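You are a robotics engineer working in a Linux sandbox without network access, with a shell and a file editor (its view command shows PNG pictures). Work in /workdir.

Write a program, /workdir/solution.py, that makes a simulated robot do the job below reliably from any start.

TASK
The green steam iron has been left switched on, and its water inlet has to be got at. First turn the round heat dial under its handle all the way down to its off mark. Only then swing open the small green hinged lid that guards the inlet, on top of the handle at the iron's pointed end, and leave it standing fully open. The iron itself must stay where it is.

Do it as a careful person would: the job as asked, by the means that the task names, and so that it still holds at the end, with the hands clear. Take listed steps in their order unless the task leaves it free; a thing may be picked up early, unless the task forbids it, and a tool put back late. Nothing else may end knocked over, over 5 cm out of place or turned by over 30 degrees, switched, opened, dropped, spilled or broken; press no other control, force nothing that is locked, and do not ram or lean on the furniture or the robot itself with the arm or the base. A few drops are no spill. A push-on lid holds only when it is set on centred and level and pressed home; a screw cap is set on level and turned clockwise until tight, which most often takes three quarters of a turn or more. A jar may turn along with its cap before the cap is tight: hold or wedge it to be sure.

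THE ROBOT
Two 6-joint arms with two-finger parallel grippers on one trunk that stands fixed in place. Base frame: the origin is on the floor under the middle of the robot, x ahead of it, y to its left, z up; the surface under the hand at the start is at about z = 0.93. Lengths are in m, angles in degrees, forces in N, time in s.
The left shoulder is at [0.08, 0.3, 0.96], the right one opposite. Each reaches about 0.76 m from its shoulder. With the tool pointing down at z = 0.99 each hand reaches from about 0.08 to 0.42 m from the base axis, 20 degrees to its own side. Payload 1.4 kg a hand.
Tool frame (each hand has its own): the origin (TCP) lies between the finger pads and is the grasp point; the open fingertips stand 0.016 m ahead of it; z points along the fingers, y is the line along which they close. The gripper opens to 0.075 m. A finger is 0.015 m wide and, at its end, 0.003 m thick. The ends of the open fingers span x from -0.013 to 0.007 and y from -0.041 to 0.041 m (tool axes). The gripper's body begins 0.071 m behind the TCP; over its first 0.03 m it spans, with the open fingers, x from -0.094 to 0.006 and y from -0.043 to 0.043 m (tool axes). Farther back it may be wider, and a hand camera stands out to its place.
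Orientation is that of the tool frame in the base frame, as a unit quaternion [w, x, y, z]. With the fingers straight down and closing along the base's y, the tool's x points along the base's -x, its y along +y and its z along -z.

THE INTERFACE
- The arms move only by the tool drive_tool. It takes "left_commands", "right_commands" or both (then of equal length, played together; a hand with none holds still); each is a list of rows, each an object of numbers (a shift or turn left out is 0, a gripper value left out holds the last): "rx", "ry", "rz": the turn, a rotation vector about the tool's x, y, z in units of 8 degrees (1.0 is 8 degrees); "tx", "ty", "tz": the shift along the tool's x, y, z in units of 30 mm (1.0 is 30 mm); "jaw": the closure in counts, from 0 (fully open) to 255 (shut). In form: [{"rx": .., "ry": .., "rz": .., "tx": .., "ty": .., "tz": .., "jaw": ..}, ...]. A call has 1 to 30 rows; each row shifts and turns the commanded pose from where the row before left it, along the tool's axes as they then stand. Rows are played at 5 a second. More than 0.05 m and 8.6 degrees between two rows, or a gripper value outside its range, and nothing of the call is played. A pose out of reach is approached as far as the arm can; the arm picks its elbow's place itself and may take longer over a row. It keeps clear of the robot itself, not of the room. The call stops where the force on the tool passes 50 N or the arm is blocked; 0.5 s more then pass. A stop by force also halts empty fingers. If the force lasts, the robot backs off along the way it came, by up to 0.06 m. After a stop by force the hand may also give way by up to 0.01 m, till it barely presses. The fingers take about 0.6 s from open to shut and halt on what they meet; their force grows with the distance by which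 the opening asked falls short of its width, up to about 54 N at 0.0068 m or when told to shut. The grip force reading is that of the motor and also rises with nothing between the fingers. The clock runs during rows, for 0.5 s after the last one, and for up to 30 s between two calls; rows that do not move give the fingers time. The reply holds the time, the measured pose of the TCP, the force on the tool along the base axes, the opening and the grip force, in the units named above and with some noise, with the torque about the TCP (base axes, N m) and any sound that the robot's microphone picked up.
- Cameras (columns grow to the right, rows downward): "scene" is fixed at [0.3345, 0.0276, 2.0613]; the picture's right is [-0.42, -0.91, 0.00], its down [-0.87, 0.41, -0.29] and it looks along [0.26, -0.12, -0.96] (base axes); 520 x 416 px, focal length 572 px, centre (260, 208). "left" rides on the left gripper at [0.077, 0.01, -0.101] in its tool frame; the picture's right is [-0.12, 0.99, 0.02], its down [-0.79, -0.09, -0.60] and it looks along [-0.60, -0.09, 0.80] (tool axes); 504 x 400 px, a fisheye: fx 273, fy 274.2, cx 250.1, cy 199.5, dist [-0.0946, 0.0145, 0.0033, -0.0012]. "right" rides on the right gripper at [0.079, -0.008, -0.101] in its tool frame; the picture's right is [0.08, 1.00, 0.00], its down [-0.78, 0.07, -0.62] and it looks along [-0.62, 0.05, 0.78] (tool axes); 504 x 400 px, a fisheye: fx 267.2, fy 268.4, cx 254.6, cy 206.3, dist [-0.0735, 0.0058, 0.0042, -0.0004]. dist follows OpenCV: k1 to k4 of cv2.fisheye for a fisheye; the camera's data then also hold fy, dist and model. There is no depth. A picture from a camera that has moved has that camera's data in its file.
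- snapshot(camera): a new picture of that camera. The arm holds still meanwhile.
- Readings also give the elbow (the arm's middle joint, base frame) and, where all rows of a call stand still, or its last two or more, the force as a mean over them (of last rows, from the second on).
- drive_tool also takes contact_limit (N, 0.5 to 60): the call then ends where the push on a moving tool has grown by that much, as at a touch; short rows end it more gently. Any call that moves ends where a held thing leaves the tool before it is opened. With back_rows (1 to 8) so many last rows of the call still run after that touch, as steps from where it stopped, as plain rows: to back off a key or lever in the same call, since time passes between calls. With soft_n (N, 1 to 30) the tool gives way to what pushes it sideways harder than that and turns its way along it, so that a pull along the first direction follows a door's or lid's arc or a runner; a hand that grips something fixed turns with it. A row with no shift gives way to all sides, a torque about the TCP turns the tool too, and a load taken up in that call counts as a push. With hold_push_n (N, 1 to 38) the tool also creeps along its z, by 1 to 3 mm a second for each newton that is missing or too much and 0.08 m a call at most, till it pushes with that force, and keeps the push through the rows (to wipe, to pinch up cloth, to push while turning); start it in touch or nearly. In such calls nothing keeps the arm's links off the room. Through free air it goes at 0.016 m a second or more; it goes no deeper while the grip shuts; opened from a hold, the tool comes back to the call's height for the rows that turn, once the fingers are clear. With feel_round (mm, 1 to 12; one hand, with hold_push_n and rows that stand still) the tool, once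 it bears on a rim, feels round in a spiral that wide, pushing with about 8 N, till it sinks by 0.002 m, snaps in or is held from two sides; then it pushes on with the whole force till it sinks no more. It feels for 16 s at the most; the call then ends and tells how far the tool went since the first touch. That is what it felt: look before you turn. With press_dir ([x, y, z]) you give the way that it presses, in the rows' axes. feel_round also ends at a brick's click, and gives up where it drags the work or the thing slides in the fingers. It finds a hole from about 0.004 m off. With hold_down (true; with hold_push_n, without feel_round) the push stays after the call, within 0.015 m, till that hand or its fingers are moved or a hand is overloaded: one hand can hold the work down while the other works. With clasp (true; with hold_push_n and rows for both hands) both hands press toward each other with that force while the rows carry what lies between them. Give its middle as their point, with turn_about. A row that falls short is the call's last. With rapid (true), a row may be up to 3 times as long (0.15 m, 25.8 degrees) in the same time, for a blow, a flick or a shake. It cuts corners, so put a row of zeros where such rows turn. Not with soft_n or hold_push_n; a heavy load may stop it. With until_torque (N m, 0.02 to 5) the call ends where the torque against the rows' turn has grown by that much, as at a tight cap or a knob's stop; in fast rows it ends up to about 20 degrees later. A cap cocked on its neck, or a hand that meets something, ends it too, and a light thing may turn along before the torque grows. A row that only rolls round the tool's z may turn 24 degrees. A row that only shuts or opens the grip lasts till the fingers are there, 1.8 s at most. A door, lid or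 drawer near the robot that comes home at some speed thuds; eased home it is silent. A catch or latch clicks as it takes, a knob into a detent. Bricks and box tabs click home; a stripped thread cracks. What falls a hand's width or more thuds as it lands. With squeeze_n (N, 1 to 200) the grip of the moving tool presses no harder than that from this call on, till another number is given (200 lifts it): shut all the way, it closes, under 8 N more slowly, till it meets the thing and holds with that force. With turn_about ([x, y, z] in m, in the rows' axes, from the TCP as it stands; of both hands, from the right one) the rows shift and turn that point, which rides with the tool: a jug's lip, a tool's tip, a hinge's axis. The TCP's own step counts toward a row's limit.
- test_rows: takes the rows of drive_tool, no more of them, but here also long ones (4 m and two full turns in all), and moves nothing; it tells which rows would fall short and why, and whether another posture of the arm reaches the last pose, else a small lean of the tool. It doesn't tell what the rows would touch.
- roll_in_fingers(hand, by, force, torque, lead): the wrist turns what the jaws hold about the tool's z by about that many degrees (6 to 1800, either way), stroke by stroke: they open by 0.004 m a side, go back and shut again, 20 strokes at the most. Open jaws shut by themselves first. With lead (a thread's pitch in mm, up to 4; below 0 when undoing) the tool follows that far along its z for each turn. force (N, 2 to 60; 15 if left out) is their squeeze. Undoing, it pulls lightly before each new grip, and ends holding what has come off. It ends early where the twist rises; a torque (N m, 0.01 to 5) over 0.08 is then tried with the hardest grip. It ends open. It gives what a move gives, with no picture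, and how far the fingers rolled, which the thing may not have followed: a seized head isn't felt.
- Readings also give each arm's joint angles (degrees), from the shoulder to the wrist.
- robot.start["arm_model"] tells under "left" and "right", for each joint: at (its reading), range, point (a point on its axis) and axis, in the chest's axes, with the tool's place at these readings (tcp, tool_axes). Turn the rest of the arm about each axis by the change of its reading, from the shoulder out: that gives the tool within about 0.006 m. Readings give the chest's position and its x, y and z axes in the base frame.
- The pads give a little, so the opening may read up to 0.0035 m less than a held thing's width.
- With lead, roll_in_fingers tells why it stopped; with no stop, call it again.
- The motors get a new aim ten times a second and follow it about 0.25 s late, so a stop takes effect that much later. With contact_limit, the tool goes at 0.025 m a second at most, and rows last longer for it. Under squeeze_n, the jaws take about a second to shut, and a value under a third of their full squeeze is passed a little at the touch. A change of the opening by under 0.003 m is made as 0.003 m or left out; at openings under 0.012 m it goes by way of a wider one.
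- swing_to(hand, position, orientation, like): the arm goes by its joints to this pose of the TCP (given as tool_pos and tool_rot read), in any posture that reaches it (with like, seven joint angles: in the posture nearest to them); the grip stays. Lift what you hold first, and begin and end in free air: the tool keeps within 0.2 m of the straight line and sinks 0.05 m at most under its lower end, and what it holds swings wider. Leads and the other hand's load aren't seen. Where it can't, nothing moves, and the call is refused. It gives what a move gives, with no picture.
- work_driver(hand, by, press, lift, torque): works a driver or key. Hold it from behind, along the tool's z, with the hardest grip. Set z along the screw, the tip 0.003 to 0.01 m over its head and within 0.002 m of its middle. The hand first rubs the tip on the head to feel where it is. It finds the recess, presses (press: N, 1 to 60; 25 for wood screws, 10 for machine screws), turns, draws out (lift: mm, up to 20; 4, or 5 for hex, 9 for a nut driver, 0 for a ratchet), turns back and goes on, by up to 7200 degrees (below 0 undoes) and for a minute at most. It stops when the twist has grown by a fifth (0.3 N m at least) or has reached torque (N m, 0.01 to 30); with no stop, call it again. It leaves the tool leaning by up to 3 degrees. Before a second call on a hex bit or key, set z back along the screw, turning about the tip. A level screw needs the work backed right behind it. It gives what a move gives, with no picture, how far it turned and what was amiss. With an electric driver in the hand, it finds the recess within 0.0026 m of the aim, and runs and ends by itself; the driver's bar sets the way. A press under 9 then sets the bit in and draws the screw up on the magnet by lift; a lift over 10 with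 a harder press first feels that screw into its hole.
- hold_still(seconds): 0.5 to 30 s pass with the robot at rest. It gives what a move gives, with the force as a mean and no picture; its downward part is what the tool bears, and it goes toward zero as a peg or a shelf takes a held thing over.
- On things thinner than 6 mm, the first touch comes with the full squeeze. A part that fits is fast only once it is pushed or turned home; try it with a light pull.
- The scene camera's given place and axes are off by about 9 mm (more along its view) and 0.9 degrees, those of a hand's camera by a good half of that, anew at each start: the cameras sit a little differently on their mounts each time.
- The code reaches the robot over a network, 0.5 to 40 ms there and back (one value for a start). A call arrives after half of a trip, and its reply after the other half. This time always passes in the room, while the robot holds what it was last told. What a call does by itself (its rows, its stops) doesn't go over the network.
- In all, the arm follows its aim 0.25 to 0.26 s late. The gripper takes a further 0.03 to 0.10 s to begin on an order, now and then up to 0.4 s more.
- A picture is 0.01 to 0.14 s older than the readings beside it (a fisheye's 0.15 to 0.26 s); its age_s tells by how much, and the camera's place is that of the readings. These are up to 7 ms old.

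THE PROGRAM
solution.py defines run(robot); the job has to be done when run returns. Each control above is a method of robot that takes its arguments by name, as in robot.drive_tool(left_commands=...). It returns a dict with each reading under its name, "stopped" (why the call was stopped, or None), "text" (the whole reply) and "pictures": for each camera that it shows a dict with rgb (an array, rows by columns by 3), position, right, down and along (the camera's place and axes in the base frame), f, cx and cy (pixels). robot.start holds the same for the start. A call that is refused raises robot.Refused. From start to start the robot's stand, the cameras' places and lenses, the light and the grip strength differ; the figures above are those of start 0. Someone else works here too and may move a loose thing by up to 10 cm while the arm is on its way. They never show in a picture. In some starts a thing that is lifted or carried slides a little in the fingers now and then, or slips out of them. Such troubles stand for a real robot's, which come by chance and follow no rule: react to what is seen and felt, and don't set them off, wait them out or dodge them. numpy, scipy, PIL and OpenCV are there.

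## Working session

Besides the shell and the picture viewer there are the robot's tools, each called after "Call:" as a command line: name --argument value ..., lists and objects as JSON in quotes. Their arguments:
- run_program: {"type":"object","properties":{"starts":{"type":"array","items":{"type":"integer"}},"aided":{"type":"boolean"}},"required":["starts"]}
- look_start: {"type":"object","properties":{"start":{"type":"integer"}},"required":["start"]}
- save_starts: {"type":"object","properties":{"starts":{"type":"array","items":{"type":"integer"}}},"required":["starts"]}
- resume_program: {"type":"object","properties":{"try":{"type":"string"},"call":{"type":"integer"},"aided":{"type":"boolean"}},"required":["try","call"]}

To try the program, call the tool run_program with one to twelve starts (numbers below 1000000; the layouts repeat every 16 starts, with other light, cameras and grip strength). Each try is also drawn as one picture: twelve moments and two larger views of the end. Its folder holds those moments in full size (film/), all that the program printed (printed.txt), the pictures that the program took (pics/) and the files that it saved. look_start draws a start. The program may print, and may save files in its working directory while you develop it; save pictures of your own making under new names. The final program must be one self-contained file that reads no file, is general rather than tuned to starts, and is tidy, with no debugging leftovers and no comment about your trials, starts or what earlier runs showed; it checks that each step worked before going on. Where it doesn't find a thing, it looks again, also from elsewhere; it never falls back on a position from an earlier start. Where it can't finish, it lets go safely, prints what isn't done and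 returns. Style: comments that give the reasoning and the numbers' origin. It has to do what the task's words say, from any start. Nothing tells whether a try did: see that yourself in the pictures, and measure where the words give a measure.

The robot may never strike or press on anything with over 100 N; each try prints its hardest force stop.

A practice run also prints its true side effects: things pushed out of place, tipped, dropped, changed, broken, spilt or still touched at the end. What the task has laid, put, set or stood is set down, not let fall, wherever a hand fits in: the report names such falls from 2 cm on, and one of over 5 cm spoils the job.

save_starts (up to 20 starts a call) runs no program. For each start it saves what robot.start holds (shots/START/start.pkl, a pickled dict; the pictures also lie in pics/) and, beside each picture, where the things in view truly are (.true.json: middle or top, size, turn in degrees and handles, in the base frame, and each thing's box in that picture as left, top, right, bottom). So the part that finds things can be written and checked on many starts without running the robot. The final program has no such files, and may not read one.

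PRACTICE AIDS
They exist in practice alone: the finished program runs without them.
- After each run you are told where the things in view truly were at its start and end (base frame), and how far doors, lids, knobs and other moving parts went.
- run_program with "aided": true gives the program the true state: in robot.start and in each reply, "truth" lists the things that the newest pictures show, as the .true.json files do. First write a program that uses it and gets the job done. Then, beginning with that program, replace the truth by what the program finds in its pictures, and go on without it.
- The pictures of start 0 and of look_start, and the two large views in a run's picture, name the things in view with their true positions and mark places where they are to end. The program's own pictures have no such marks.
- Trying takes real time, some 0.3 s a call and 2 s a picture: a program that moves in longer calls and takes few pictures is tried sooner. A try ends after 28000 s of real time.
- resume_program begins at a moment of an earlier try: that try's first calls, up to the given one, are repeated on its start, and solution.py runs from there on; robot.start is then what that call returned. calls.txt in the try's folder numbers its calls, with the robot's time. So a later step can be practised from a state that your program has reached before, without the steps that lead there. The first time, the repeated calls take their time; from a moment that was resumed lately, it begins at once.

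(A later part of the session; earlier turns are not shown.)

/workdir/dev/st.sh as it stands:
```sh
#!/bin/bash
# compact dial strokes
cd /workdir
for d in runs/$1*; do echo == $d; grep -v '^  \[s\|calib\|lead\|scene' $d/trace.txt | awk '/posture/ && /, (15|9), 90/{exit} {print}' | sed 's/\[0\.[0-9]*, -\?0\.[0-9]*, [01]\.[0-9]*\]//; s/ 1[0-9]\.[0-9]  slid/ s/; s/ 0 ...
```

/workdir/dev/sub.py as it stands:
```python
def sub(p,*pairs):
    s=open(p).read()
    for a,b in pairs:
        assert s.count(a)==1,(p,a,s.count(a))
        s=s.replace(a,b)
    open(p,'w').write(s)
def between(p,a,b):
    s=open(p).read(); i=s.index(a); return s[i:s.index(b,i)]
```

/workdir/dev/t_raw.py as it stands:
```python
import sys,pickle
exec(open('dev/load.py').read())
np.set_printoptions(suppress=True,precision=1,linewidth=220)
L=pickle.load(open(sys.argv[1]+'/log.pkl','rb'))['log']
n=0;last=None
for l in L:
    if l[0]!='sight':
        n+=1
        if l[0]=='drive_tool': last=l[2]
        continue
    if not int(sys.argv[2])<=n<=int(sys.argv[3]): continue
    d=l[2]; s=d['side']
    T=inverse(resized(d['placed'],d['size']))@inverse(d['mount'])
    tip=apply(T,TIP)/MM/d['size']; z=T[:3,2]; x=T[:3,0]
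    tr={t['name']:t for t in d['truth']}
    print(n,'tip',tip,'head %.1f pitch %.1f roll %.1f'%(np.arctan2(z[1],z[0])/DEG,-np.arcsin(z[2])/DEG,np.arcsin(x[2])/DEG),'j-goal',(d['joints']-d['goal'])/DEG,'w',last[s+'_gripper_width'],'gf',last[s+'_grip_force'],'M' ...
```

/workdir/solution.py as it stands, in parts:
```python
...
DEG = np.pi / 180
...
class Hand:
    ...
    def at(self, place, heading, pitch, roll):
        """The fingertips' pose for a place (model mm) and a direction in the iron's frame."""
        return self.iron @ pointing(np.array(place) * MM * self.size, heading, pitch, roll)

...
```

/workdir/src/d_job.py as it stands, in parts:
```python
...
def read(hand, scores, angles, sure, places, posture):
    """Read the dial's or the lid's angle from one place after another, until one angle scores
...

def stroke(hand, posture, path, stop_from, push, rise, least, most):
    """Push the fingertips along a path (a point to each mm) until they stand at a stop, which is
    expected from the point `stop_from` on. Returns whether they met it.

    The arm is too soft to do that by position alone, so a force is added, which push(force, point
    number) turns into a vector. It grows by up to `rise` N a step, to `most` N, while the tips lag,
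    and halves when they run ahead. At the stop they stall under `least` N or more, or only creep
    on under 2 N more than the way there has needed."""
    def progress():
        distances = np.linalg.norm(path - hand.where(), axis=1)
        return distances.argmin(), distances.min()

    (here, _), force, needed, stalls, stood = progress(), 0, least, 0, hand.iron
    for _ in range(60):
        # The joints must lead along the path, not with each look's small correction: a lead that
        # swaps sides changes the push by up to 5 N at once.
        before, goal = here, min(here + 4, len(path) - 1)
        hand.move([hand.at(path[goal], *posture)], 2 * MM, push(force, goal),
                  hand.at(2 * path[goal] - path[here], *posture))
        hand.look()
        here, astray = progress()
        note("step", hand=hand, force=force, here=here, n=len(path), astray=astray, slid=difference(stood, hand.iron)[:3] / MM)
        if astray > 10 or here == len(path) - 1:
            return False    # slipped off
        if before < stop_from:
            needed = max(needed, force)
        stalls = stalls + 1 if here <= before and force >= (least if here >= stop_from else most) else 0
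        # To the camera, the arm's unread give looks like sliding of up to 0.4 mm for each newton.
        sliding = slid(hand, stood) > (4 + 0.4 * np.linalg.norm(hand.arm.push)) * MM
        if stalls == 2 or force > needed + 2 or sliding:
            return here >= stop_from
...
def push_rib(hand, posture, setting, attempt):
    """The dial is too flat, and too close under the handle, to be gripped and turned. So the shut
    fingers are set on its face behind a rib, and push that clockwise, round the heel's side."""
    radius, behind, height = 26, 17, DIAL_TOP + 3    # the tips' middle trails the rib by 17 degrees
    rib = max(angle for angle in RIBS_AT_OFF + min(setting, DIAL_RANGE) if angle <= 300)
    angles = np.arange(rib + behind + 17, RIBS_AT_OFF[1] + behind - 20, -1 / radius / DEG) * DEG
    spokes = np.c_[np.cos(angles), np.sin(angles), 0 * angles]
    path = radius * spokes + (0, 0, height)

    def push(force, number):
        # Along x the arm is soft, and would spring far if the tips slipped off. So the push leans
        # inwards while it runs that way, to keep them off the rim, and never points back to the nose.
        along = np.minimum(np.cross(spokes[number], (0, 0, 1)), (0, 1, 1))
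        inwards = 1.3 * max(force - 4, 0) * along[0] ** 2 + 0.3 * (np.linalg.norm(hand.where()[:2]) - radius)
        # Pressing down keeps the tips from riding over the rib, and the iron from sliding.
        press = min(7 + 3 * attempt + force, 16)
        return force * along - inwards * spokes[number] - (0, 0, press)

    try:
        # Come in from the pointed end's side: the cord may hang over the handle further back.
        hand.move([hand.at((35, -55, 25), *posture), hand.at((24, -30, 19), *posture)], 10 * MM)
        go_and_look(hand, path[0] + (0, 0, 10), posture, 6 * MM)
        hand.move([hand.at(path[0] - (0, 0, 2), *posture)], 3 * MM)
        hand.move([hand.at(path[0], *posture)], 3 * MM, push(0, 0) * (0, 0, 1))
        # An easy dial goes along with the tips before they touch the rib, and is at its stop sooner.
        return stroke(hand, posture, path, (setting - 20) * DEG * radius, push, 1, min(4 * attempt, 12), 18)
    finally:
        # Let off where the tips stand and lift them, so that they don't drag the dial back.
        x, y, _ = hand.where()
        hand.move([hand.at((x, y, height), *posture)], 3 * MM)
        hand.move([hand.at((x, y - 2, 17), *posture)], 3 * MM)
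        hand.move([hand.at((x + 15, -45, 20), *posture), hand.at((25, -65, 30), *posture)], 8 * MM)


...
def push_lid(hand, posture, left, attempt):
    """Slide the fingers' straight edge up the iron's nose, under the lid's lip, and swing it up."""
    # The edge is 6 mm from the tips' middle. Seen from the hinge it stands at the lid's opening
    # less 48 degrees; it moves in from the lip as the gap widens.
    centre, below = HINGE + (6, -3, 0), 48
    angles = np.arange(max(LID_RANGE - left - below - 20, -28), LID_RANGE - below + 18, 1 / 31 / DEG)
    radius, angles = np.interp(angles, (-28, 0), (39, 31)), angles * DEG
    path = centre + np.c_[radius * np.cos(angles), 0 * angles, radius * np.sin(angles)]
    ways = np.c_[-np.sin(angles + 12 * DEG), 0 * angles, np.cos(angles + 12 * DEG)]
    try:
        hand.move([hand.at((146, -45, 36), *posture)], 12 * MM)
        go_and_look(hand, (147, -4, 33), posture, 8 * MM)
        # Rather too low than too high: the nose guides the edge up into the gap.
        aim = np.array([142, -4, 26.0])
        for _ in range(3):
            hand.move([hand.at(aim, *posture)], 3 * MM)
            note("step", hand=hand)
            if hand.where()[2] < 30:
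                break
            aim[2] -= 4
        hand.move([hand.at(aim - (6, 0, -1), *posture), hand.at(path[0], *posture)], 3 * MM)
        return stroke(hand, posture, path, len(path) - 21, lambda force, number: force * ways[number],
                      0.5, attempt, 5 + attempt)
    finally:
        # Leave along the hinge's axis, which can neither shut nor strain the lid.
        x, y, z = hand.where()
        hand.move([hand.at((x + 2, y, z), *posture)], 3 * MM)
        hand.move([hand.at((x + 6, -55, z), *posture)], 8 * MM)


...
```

View /workdir/m0.png

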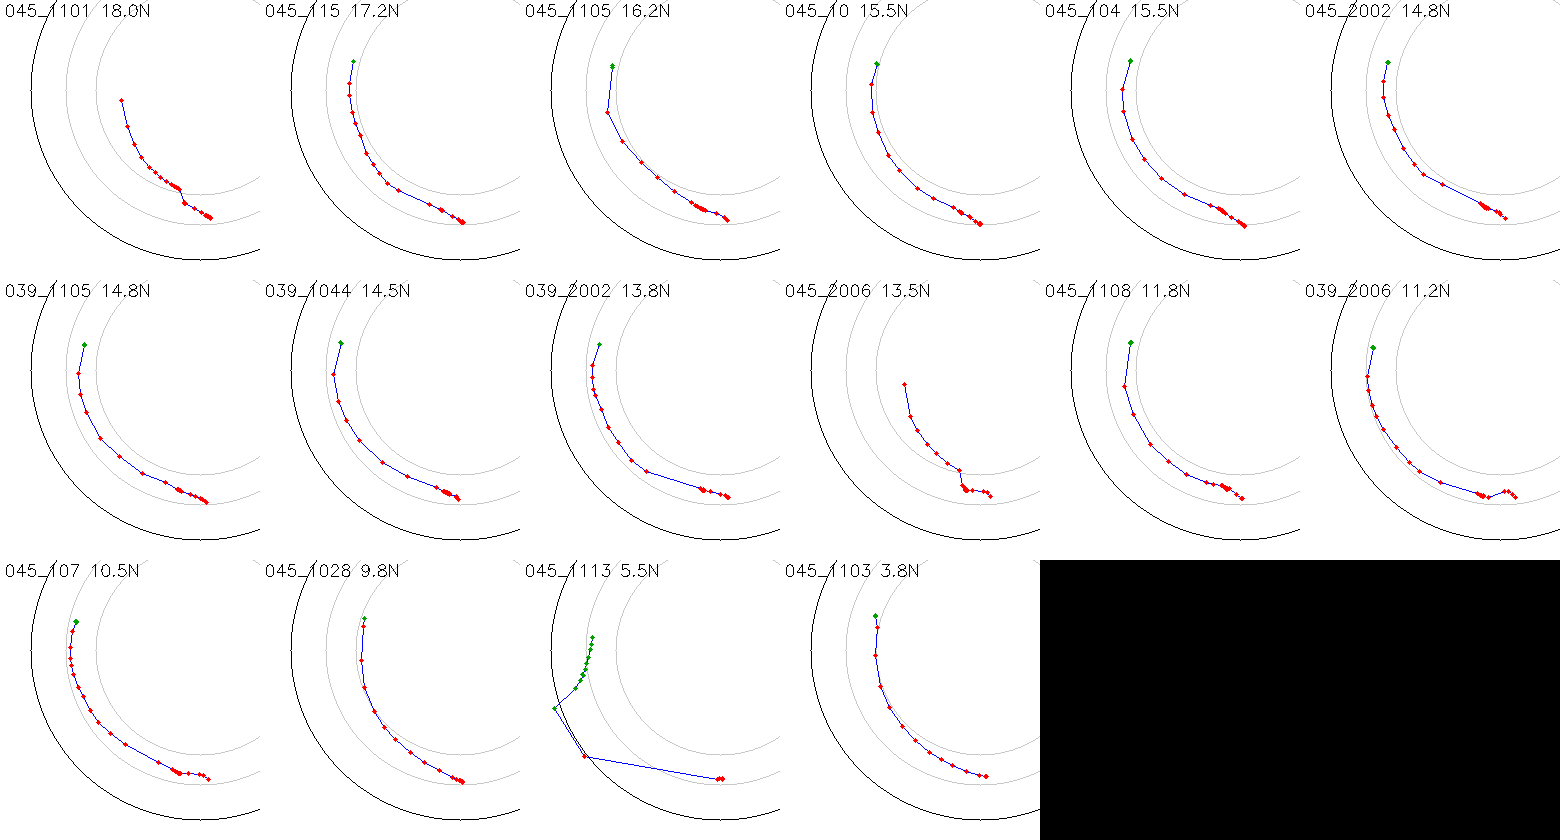

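```bash
cd /workdir && for r in 045_start1113 036_start1113 033_start1049 035_start1033 032_start105; do dev/st.sh $r | cut -c1-90 | head -16; done; python3 dev/t_raw.py runs/045_start1113 38 60 | cut -c1-150; grep -c . runs/045_start1113/trace.txt; grep 'read {\|posture\|TROU' runs/045_start1113/trace.txt
```

```text
== runs/045_start1113
 posture {'side': 'left', 'posture': (86, 23, 90)}
 read {'angle': np.int64(89), 'score': 0.262, 'truth': [90.0, 15.0]}
 f 0.0 1/58 [ 0.5 -25.8 9. ] F [2.7 5. 5.2] 89.9 s [0.7 0.7 1.7]
 f 0.8 1/58 [ 0.5 -25.7 8.9] F [2.1 3.3 5.3] 89.7 s [0.6 0.8 1.8]
 f 1.8 1/58 [ 0.5 -25.6 8.7] F [3. 1.2 7.7] 89.5 s [0.2 0.5 1.6]
 f 2.8 1/58 [ 0.4 -25.7 8.7] F [ 3. -0.7 7.6] 89.4 s [-0.3 0.1 1.7]
 f 3.8 1/58 [ -0.1 -25.7 8.8] F [4.2 1.1 9.1] 88.5 s [0.4 0.1 1.6]
 f 4.8 2/58 [ -0.5 -25.8 8.8] F [ 7.1 1.8 10.4] 87.8 s [0.4 0.5 1.9]
 f 5.5 25/58 [-27.1 -21.2 8.9] F [ 2.8 1.3 10.5] 25.1 s [1.9 0.3 1.9]
 f 2.8 33/58 [-33.1 -11.7 9. ] F [ 0.4 -3.9 10.5] -0.0 s [2.5 0.3 1.6]
 f 1.4 36/58 [-29. -7.6 9. ] F [-3.3 -5.6 9.8] -0.0 s [1.7 0.3 1.6]
 f 1.6 37/58 [-28. -6.1 9. ] F [-3.3 -6.8 9.9] -0.0 s [-0.5 1.1 1.7]
 f 2.4 37/58 [-27.4 -5.1 9. ] F [-1.5 -8.4 11.3] -0.0 s [0.9 0.6 1.8]
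 f 3.4 38/58 [-27.5 -4.9 8.9] F [ -2.1 -10.7 12.2] -0.0 s [1.1 0.7 2. ]
 f 4.1 38/58 [-27. -3.9 9. ] F [ -2.1 -10.3 12.4] -0.0 s [1. 0.8 2. ]
== runs/036_start1113
 posture {'side': 'left', 'posture': (86, 23, 90)}
 read {'angle': np.int64(89), 'score': 0.264, 'truth': [90.0, 15.0]}
 f 0.0 0/60 [ 1.9 -26.7 8.8] F [4.5 3.3 6.1] 89.7 s [0.6 0.2 1.5]
 f 1.0 0/60 [ 1.8 -26.7 8.8] F [5.7 3.8 6.3] 89.6 s [0.6 0.2 1.4]
 f 2.0 0/60 [ 1.8 -26.6 8.7] F [2.4 1.4 8.1] 89.6 s [-0.1 0.3 1.4]
 f 3.0 0/60 [ 1.8 -26.6 8.7] F [4.7 0.6 8.4] 89.5 s [-0.4 0.1 1.2]
 f 4.0 0/60 [ 1.4 -26.7 8.7] F [ 3.3 -2.6 9.5] 88.8 s [-0.2 0.2 1.5]
 f 5.0 0/60 [ 1.1 -26.8 8.8] F [ 5.1 -2.8 10.5] 88.1 s [-0. 0.5 1.4]
 f 6.0 27/60 [-29.1 -20.9 8.8] F [ 4.5 1.2 11.4] 21.0 s [1.8 0.1 1.9]
 f 3.0 35/60 [-34. -12.1 8.9] F [ 0.2 -4.4 9.8] -0.0 s [2.2 0.3 1.3]
 f 1.5 36/60 [-30. -8.4 9. ] F [-4.6 -8.6 9.6] -0.0 s [ 1.6 -0. 1.1]
 f 2.2 37/60 [-29.6 -7.5 8.9] F [-4.5 -9.1 10.7] -0.0 s [0.4 0.8 1.3]
 f 3.0 38/60 [-28.8 -6.1 8.9] F [ -2.9 -10.1 10.9] -0.0 s [1.1 0.4 1.6]
 f 3.8 39/60 [-28.3 -5.1 8.9] F [ -2.6 -10.7 11.5] -0.0 s [0.8 0.6 1.7]
 f 4.5 39/60 [-28.2 -4.8 8.8] F [ -1.9 -10.6 12.9] -0.0 s [0.6 0.7 1.7]
== runs/033_start1049
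 posture {'side': 'left', 'posture': (86, 23, 90)}
 read {'angle': np.int64(90), 'score': 0.282, 'truth': [90.0, 15.0]}
 f 0.0 1/60 [ 1. -27.6 8.6] F [1.8 0.2 6.1] 90.4 s [0.8 0.7 1. ]
 f 0.8 1/60 [ 0.8 -27.6 8.5] F [ 0.5 -3.2 6.4] 89.9 s [0.5 0.7 1.2]
 f 1.8 1/60 [ 0.6 -27.6 8.4] F [ 0.6 -4.9 8. ] 89.7 s [-0.2 0.5 1.6]
 f 2.8 2/60 [ 0.3 -27.5 8.4] F [ 2. -1.1 8.3] 88.9 s [-0.3 0.8 1.7]
 f 3.5 17/60 [-13.4 -20.6 8.2] F [3.6 3. 8. ] 55.8 s [ 0. -0.2 1.6]
 f 1.8 19/60 [-14.4 -19.6 8.2] F [ 1.3 -2.9 8.3] 52.7 s [0.2 0.5 0.7]
 f 2.2 27/60 [-21.1 -16.2 8.2] F [-1.3 -5.9 8.1] 29.8 s [0.1 0.2 0.4]
 f 1.1 31/60 [-23.9 -13.3 8.5] F [-1.6 -5.2 8.3] 17.5 s [0.5 0.7 1.1]
 f 1.1 35/60 [-26.4 -9.7 8.5] F [-1.9 -5.2 8.7] 4.0 s [0.7 0.5 1.5]
 f 1.1 36/60 [-26.8 -8.4 8.5] F [-2.7 -9.3 10.1] -0.0 s [0.8 1. 1. ]
 f 1.9 36/60 [-26.7 -8. 8.4] F [ -4.3 -11.2 10.2] -0.0 s [0.7 1. 1.2]
 f 2.9 37/60 [-26.7 -7.7 8.4] F [ -2.3 -11.5 11.3] -0.0 s [0.6 1.1 1.3]
 f 3.6 37/60 [-26.6 -7.2 8.4] F [ -2.3 -12.9 12.1] -0.0 s [0.4 1.2 1.6]
== runs/035_start1033
 posture {'side': 'left', 'posture': (86, 23, 90)}
 read {'angle': np.int64(90), 'score': 0.276, 'truth': [90.0, 15.0]}
 f 0.0 0/60 [ 2.3 -26.9 8.4] F [4.7 4.4 4.8] 89.8 s [0.5 0.4 1.5]
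 f 1.0 0/60 [ 2. -27. 8.3] F [3.3 2.2 5.8] 89.3 s [0.1 0.8 1.7]
 f 2.0 0/60 [ 1.9 -27. 8.3] F [ 3.2 -1.5 7.8] 89.2 s [-0.3 0.6 1.8]
 f 3.0 0/60 [ 1.8 -27. 8.2] F [5.6 2.5 8. ] 88.8 s [-0.7 0.4 1.6]
 f 4.0 11/60 [ -7.9 -23.3 8.3] F [3.9 3.3 7.9] 65.3 s [ 0.4 -0.1 2. ]
 f 2.0 11/60 [ -8.1 -23.3 8.2] F [ 2.9 -0.5 7.5] 65.1 s [-0.2 0.5 1.5]
 f 3.0 11/60 [ -8.2 -23.2 8.2] F [ 3.6 -1. 9.5] 64.8 s [-0.8 0.3 1.5]
 f 4.0 11/60 [ -8.5 -23.1 8.1] F [4.9 0.9 8.5] 64.1 s [-1.1 0.4 1.6]
 f 5.0 16/60 [-12.1 -20.2 8.2] F [ 3.8 -0.6 10. ] 53.7 s [-0.6 -0. 1.9]
 f 4.8 22/60 [-15. -16.9 8. ] F [ 3. -1.5 11.3] 44.3 s [-0.8 0. 1.6]
 f 4.2 22/60 [-15. -16.7 8.1] F [ 0.8 -8.4 11.9] 43.5 s [-1.3 0.4 1. ]
 f 5.2 25/60 [-16.7 -14.2 8. ] F [ 3.7 -3.1 11.7] 37.4 s [-1.3 0.2 1.3]
 f 5.5 26/60 [-16.8 -13.8 8. ] F [ 4.2 -3.1 11.4] 36.5 s [-1.5 0.3 1.4]
== runs/032_start105
 posture {'side': 'left', 'posture': (86, 23, 90)}
 read {'angle': np.int64(90), 'score': 0.291, 'truth': [90.0, 15.0]}
 f 0.0 0/60 [ 1.7 -28. 7.6] F [2.7 2.8 6.7] 89.9 s [0.7 0.4 1.1]
 f 1.0 0/60 [ 1.7 -28. 7.5] F [2.9 2.8 6.9] 89.9 s [0.6 1. 1.6]
 f 2.0 0/60 [ 1.5 -28. 7.5] F [3.1 0.3 9. ] 89.6 s [-0.1 0.9 1.6]
 f 3.0 1/60 [ 1. -28. 7.5] F [4.5 1.4 9.1] 88.8 s [0.3 0.5 1. ]
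 f 3.8 6/60 [ -4.3 -26.7 7.5] F [4.9 2.4 9.2] 79.9 s [0.5 0.2 1.2]
 f 3.5 16/60 [-13.3 -22.7 7.2] F [5.1 4.5 8.2] 61.3 s [ 0.5 -0.2 1.1]
 f 1.8 17/60 [-13.7 -22.4 7.4] F [3.7 1.2 8.2] 60.2 s [-0.1 0.3 1.7]
 f 2.5 20/60 [-16.5 -21.2 7.3] F [ 2.7 -1.3 8.8] 53.2 s [-0.4 0.3 1.5]
 f 2.8 23/60 [-19.9 -19.5 7.3] F [ 0.2 -5.5 10.1] 44.2 s [-0.1 0.2 1. ]
 f 3.0 28/60 [-23.9 -15.9 7.2] F [-1.5 -6.1 9.8] 31.8 s [-1.2 0.3 0.7]
 f 2.8 36/60 [-33.8 -11.1 7.3] F [-2.4 -6.5 9.8] 28.7 s [ 0.2 -0.1 0.8]
 f 1.4 41/60 [-30.9 -4.2 7.3] F [-4. -5.8 8.2] 20.3 s [ 0.7 -0.4 1. ]
 f 1.1 43/60 [-29.7 -1.5 7.2] F [-3.4 -6.8 9.5] 17.0 s [ 0.4 -0.3 0.9]
38 tip [  0.6 -25.7   8.9] head 85.3 pitch 22.3 roll -0.6 j-goal [ 0.   0.   1.  -1.7 -0.7 -0. ] w 0.0 gf 40.7 M [0.7 0.  0.4] 89.9
40 tip [  0.6 -25.6   8.9] head 85.1 pitch 22.6 roll -0.5 j-goal [-0.   0.1  1.  -1.3 -0.7  0.1] w 0.0 gf 40.6 M [ 1.8 -0.1  0.1] 89.7
42 tip [  0.6 -25.5   8.9] head 85.0 pitch 22.8 roll -0.6 j-goal [-0.   0.1  0.9 -0.7 -0.6  0. ] w 0.0 gf 40.7 M [ 1.4 -0.5 -0.3] 89.5
44 tip [  0.5 -25.5   8.9] head 85.0 pitch 23.1 roll -0.5 j-goal [-0.1  0.2  0.5  0.1 -0.5  0.1] w 0.0 gf 40.7 M [ 1.7 -0.6 -0.7] 89.4
46 tip [ -0.1 -25.6   8.8] head 85.0 pitch 22.9 roll -0.6 j-goal [-0.2  0.1  0.6  0.2 -0.8  0.1] w 0.0 gf 40.8 M [ 1.5 -0.9 -1.5] 88.5
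48 tip [ -0.4 -25.7   8.8] head 85.0 pitch 22.7 roll -0.6 j-goal [-0.3  0.   1.  -0.4 -0.8  0. ] w 0.0 gf 41.0 M [ 1.5 -1.3 -1.6] 87.8
50 tip [-27.2 -21.2   8.8] head 88.6 pitch 22.6 roll 0.3 j-goal [-1.6 -0.   1.   0.5  1.2  0.4] w 0.0 gf 41.3 M [ 2.4 -0.8 -0.1] 25.1
52 tip [-33.2 -11.6   8.9] head 88.3 pitch 22.8 roll 0.6 j-goal [-0.4  0.5 -0.2  0.8  1.4  0.3] w 0.0 gf 40.9 M [ 1.9 -0.8  0.7] -0.0
54 tip [-29.1  -7.6   8.9] head 88.0 pitch 23.6 roll 1.0 j-goal [ 0.3  0.1 -0.5  2.2  1.3  0.3] w 0.0 gf 40.1 M [ 2.1 -0.2  1.1] -0.0
56 tip [-28.   -6.1   9. ] head 87.9 pitch 23.8 roll 1.0 j-goal [ 0.3  0.1 -0.6  2.6  1.5  0.4] w 0.0 gf 40.6 M [ 2.  -0.4  1.2] -0.0
58 tip [-27.5  -5.1   9. ] head 87.7 pitch 23.8 roll 1.1 j-goal [ 0.4  0.1 -0.3  2.4  1.4  0.2] w 0.0 gf 40.3 M [ 2.2 -0.3  0.8] -0.0
60 tip [-27.5  -4.9   8.9] head 87.6 pitch 23.7 roll 1.0 j-goal [ 0.2  0.2 -0.4  2.3  1.4  0.2] w 0.0 gf 40.5 M [ 1.6 -0.3  0.1] -0.0
93
  posture {'side': 'left', 'posture': (86, 23, 90)}
  read {'angle': np.int64(89), 'score': 0.262, 'truth': [90.0, 15.0]}
  read {'angle': np.int64(3), 'score': 0.279, 'truth': [0.0, 14.8]}
  read {'angle': np.int64(116), 'score': 0.149, 'truth': [0.0, 14.7]}
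  read {'angle': np.int64(2), 'score': 0.295, 'truth': [0.0, 14.7]}
  posture {'side': 'left', 'posture': (62, 9, 90)}
  read {'angle': np.int64(15), 'score': 0.671, 'truth': [0.0, 14.7]}
  read {'angle': np.int64(15), 'score': 0.644, 'truth': [0.0, 14.7]}
  read {'angle': np.int64(15), 'score': 0.727, 'truth': [0.0, 15.2]}
  read {'angle': np.int64(17), 'score': 0.674, 'truth': [0.0, 17.3]}
  read {'angle': np.int64(84), 'score': 0.686, 'truth': [0.0, 85.0]}
```

```bash
cd /workdir && awk '/62, 9/{p=1} p' runs/045_start1113/trace.txt | sed 's/\[0\.[0-9]*, -\?0\.[0-9]*, [01]\.[0-9]*\]//; s/  */ /g' | cut -c1-130; echo; awk '/, (9|15), 90/{p=1} p' runs/036_start1113/trace.txt | sed 's/\[0\.[0-9]*, -\?0\.[0-9]*, [01]\.[0-9]*\]//; s/  */ /g' | cut -c1-130 | head -24; for d in runs/03[2-9]* runs/045*; do [ -f $d/trace.txt ] && echo -n "$(basename $d):$(awk '/, (9|15), 90/{p=1} p' $d/trace.txt | grep -c 'read {') "; done
```

```text
 posture {'side': 'left', 'posture': (62, 9, 90)}
 [s39 c103 0.77] [117.3 -63.4 55.3] step [ 1. -1.3 0.8] 0.2
 read {'angle': np.int64(15), 'score': 0.671, 'truth': [0.0, 14.7]}
 lead {'by': 0.255}
 [s40 c106 0.75] [147.2 -6.1 32.5] step [-0. -0.6 1. ] 0.4
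 [141.6 -3.7 32.1] F [-0.1 1.4 -0.1] 0.0 14.7 
 [142.6 -3.7 22.9] F [-4.6 -7.2 2.1] 0.0 14.7 
 f 0.0 0/45 off 11 [138.1 -6.3 26.5] F [ 1.9 0.7 -2.6] 0.0 14.7 slid [-1. 0.5 1.1] 0.62
 [s42 c115 0.77] [121.8 -64.5 48.8] step [ 0.9 0.9 -1.4] -0.6
 read {'angle': np.int64(15), 'score': 0.644, 'truth': [0.0, 14.7]}
 lead {'by': 0.357}
 [s43 c118 0.69] [146.7 -2.9 34.6] step [ 0.5 -0.3 0.5] 0.0
 [142.6 -4.3 23.2] F [ 4.3 4.9 -1.9] 0.0 14.7 
 f 0.0 0/45 off 11 [137.7 -7.6 26.2] F [ 2.2 3.1 -2. ] 0.0 14.7 slid [-1.5 -0.7 0.8] 0.63
 [s45 c126 0.79] [118.2 -64.4 52.1] step [ 1. 0.7 -1.3] -0.6
 read {'angle': np.int64(15), 'score': 0.727, 'truth': [0.0, 15.2]}
 lead {'by': 0.285}
 [s46 c129 0.67] [145.9 -5.5 35.7] step [ 0.3 -0.3 0.4] 0.2
 [143. -4.2 36.4] F [ 2. 2.3 -0.3] 0.0 15.2 
 [142.8 -4.2 21.8] F [-3.4 -5.3 2. ] 0.0 15.2 
 f 0.0 0/45 off 10 [137.8 -5.8 27. ] F [ 0.8 0.5 -2. ] 0.0 15.2 slid [-1.2 -0.3 1. ] 0.66
 [s48 c138 0.76] [121.4 -65.5 50.7] step [ 0.9 0.5 -1.6] -0.4
 read {'angle': np.int64(17), 'score': 0.674, 'truth': [0.0, 17.3]}
 lead {'by': 0.422}
 [s49 c141 0.71] [148.4 -4.1 37.7] step [ 0.3 -0.2 0.8] -0.1
 [141.8 -4.1 23. ] F [ 1.1 0.4 -0.4] 0.0 17.3 
 f 0.0 0/45 off 6 [135.1 -5. 29.7] F [ 0.3 -0.6 -2.5] 0.0 17.3 slid [-0.7 -0.3 0.6] 0.64
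 f 0.5 4/45 off 4 [134.6 -3.2 38.3] F [-0.2 -1. -1.5] 0.0 23.9 slid [-1.1 0. 0.5] 0.57
 f 0.5 4/45 off 0 [130.3 -3.3 38.4] F [ 4.7 5.9 -2.7] 0.0 23.9 slid [-0.5 -0.1 0.3] 0.59
 f 1.0 8/45 off 1 [130.4 -3.3 43.2] F [ 4.9 6.9 -3.3] 0.0 31.8 slid [-0.4 -0.4 0.1] 0.55
 f 1.0 10/45 off 1 [128.1 -2.9 45.3] F [ 2.6 3.6 -2. ] 0.0 36.2 slid [-0.2 -0. -0.1] 0.53
 f 1.2 16/45 off 1 [127.5 -2.5 52.6] F [ 0.3 1.2 -1.5] 0.0 52.2 slid [-0.3 -0.3 0.1] 0.56
 f 1.0 19/45 off 1 [126.6 -2.5 55.6] F [ 5.6 7.4 -1.3] 0.0 58.4 slid [-0. 0.3 -0.1] 0.57
 f 1.1 21/45 off 2 [124.7 -1.6 57.2] F [ 5.9 5.9 -2.5] 0.0 64.0 slid [0.1 0.3 0.3] 0.58
 f 1.4 26/45 off 3 [122.8 -1.1 61.3] F [ 4.5 6.7 -2.8] 0.0 75.5 slid [ 0. -0. 0.7] 0.63
 f 1.2 28/45 off 4 [121.1 -0.4 62.9] F [ 5.1 6.6 -2.6] 0.0 81.5 slid [-0.4 -0.5 1.1] 0.62
 f 1.5 31/45 off 5 [119.6 0. 64.3] F [ 3.9 5.7 -2.9] 0.0 85.0 slid [-0.1 0.2 0.8] 0.69
 f 1.6 31/45 off 5 [118.8 -1.4 64.2] F [ 3.4 2.3 -3.3] 0.0 85.0 slid [-0.5 0.1 1.1] 0.69
 f 2.1 31/45 off 5 [118.9 -1.6 64.2] F [ 5.8 6.8 -4.1] 0.0 85.0 slid [-0.9 0.1 1.2] 0.66
 f 2.6 31/45 off 5 [118.9 -1.6 64.2] F [ 5.6 4.3 -4.1] 0.0 85.0 slid [-0.9 0.2 1.2] 0.68
 f 3.1 31/45 off 5 [118.7 -2. 64.3] F [ 6.6 6.5 -4.8] 0.0 85.0 slid [-1.1 0. 1.1] 0.68
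 f 3.6 31/45 off 5 [118.6 -2. 64.3] F [ 5.2 3.6 -4.7] 0.0 85.0 slid [-1.1 0. 0.9] 0.66
 [s66 c179 0.72] [116. -62.5 49.4] step [ 1.6 -0.3 -1.3] 0.1
 read {'angle': np.int64(84), 'score': 0.686, 'truth': [0.0, 85.0]}
 lead {'by': 0.219}

 posture {'side': 'left', 'posture': (62, 9, 90)}
 [s31 c81 0.76] [117.3 -64.9 56.1] step [ 0.9 -1.2 0.8] 0.2
 read {'angle': np.int64(15), 'score': 0.617, 'truth': [0.0, 14.8]}
 lead {'by': 0.259}
 [s32 c84 0.77] [149.6 -6.6 34.4] step [-0.3 -0.7 1.1] 0.3
 [143.6 -3.8 28.3] F [ 3.6 4.4 -0.2] 0.0 14.8 
 f 0.0 0/45 off 12 [138.2 -7.2 25.6] F [-2.1 -4.7 -1.4] 0.0 14.8 slid [-1.2 0.7 1.1] 0.65
 [s34 c92 0.74] [120.6 -66.3 50.4] step [ 0.3 -0.8 -2.6] -0.3
 read {'angle': np.int64(17), 'score': 0.663, 'truth': [0.0, 17.4]}
 lead {'by': 0.417}
 [s35 c95 0.68] [147.4 -5.6 35.6] step [1.2 0.4 1.2] 0.2
 [143.6 -4.6 28.4] F [-0.1 -2. 1.5] 0.0 17.4 
 f 0.0 0/45 off 7 [137.1 -5.1 32.3] F [ 3.1 3.7 -2.9] 0.0 17.4 slid [-1.3 0.3 0.7] 0.65
 f 0.5 4/45 off 5 [135.4 -4.7 38.8] F [ 5.6 6.8 -2.8] 0.0 23.4 slid [-1.4 0.5 0.7] 0.62
 f 0.5 5/45 off 2 [131.9 -4.2 39.9] F [ 5.6 8. -2.5] 0.0 25.3 slid [-0.6 0.3 0.4] 0.62
 f 0.9 7/45 off 2 [131.6 -4.6 42.2] F [ 0.6 0.5 -2.4] 0.0 29.7 slid [-0.6 0.2 0.2] 0.56
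 f 1.1 12/45 off 4 [131.9 -4.3 49.2] F [ 4.6 4.9 -2. ] 0.0 42.0 slid [-0.8 0.6 0.1] 0.59
 f 1.0 17/45 off 1 [128. -3.3 53.1] F [ 4.3 6. -2.1] 0.0 51.1 slid [-0.1 0.6 0.1] 0.54
 f 0.9 19/45 off 1 [127.2 -3.2 55.3] F [ 4.9 6.1 -3. ] 0.0 55.9 slid [0.1 1. 0.2] 0.55
 f 1.1 20/45 off 3 [123.8 -2. 55.6] F [-1.8 -3.8 -1.8] 0.0 61.6 slid [ 0.1 1.2 -0.1] 0.60
 f 1.5 22/45 off 4 [122.9 -1.7 57. ] F [ 3.5 3.6 -4.4] 0.0 65.5 slid [ 0.2 1.2 -0. ] 0.60
 f 1.8 24/45 off 4 [121.8 -1.2 59.3] F [ 2.3 0.5 -3.2] 0.0 73.1 slid [-0.1 1.2 -0. ] 0.60
 f 2.0 29/45 off 5 [119.8 -0.1 62.7] F [ 2.9 3.8 -2.4] 0.0 85.0 slid [-0.3 0.4 0.8] 0.65
 f 1.9 29/45 off 5 [119.4 -0.6 63. ] F [ 5.6 8. -2.7] 0.0 85.0 slid [-0.3 0.2 1.1] 0.63
032_start101:2 032_start1028:2 032_start1029:2 032_start1033:2 032_start1044:0 032_start1045:2 032_start1049:3 032_start105:2 032_start1061:2 032_start4:2 033_start1013:3 033_start1028:2 033_start1044:3 033_start1049:2 033_start107:2 033_start115:2 034_start107:2 034_start26:2 035_start1028:2 035_start1033:2 035_start26:3 036_start1100:2 036_start1101:2 036_start1102:2 036_start1103:2 036_start1104:2 036_start1105:2 036_start1106:2 036_start1107:2 036_start1108:2 036_start1109:2 036_start1111:2 036_start1113:3 038_start2002:2 038_start2006:0 039_start1044:2 039_start1105:2 039_start2002:2 039_start2006:2 045_start10:2 045_start1028:2 045_start104:2 045_start107:2 045_start1101:2 045_start1103:2 045_start1105:2 045_start1108:2 045_start1113:5 045_start115:2 045_start2002:2 045_start2006:2 
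```

```bash
cd /workdir && python3 - <<'P'
exec(open('dev/sub.py').read())
sub('src/d_job.py',
("inwards = 1.3 * max(force - 4, 0)","inwards = max(force - 4, 0)"),
("def stroke(hand, posture, path, stop_from, push, rise, least, most):","def stroke(hand, posture, path, ways, push, stop_from, slack, rise, least, most):"),
("""    expected from the point `stop_from` on. Returns whether they met it.
""","""    expected from the point `stop_from` on, or stray by `slack` mm. Returns whether they met it.
"""),
("""        # The joints must lead along the path, not with each look's small correction: a lead that
        # swaps sides changes the push by up to 5 N at once.
""","""        # The joints must lead along the given ways, not with each look's small correction: a lead
        # that swaps sides changes the push by up to 5 N at once.
"""),
("hand.at(2 * path[goal] - path[here], *posture))","hand.at(path[goal] + 4 * ways[goal], *posture))"),
("if astray > 10 or","if astray > slack or"),
("""    path = radius * spokes + (0, 0, height)
""","""    path, tangents = radius * spokes + (0, 0, height), np.cross(spokes, (0, 0, 1))
    # The dial starts with a jerk, so the joints lead from the outset the way that the circle bends.
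    ways = np.maximum(tangents, (-1, 0.7, 0))
"""),
("np.minimum(np.cross(spokes[number], (0, 0, 1)), (0, 1, 1))","np.minimum(tangents[number], (0, 1, 0))"),
("return stroke(hand, posture, path, (setting - 20) * DEG * radius, push, 1, min(4 * attempt, 12), 18)",
"""return stroke(hand, posture, path, ways, push, stop_from=(setting - 20) * DEG * radius, slack=10,
                      rise=1, least=min(4 * attempt, 12), most=19)"""),
("""return stroke(hand, posture, path, len(path) - 21, lambda force, number: force * ways[number],
                      0.5, attempt, 5 + attempt)""","""return stroke(hand, posture, path, ways, lambda force, number: force * ways[number],
                      stop_from=len(path) - 21, slack=18, rise=0.5, least=attempt, most=5 + attempt)"""),
)
P
cat src/*.py dev/hook.py > solution.py
```

```text
(no output)
```

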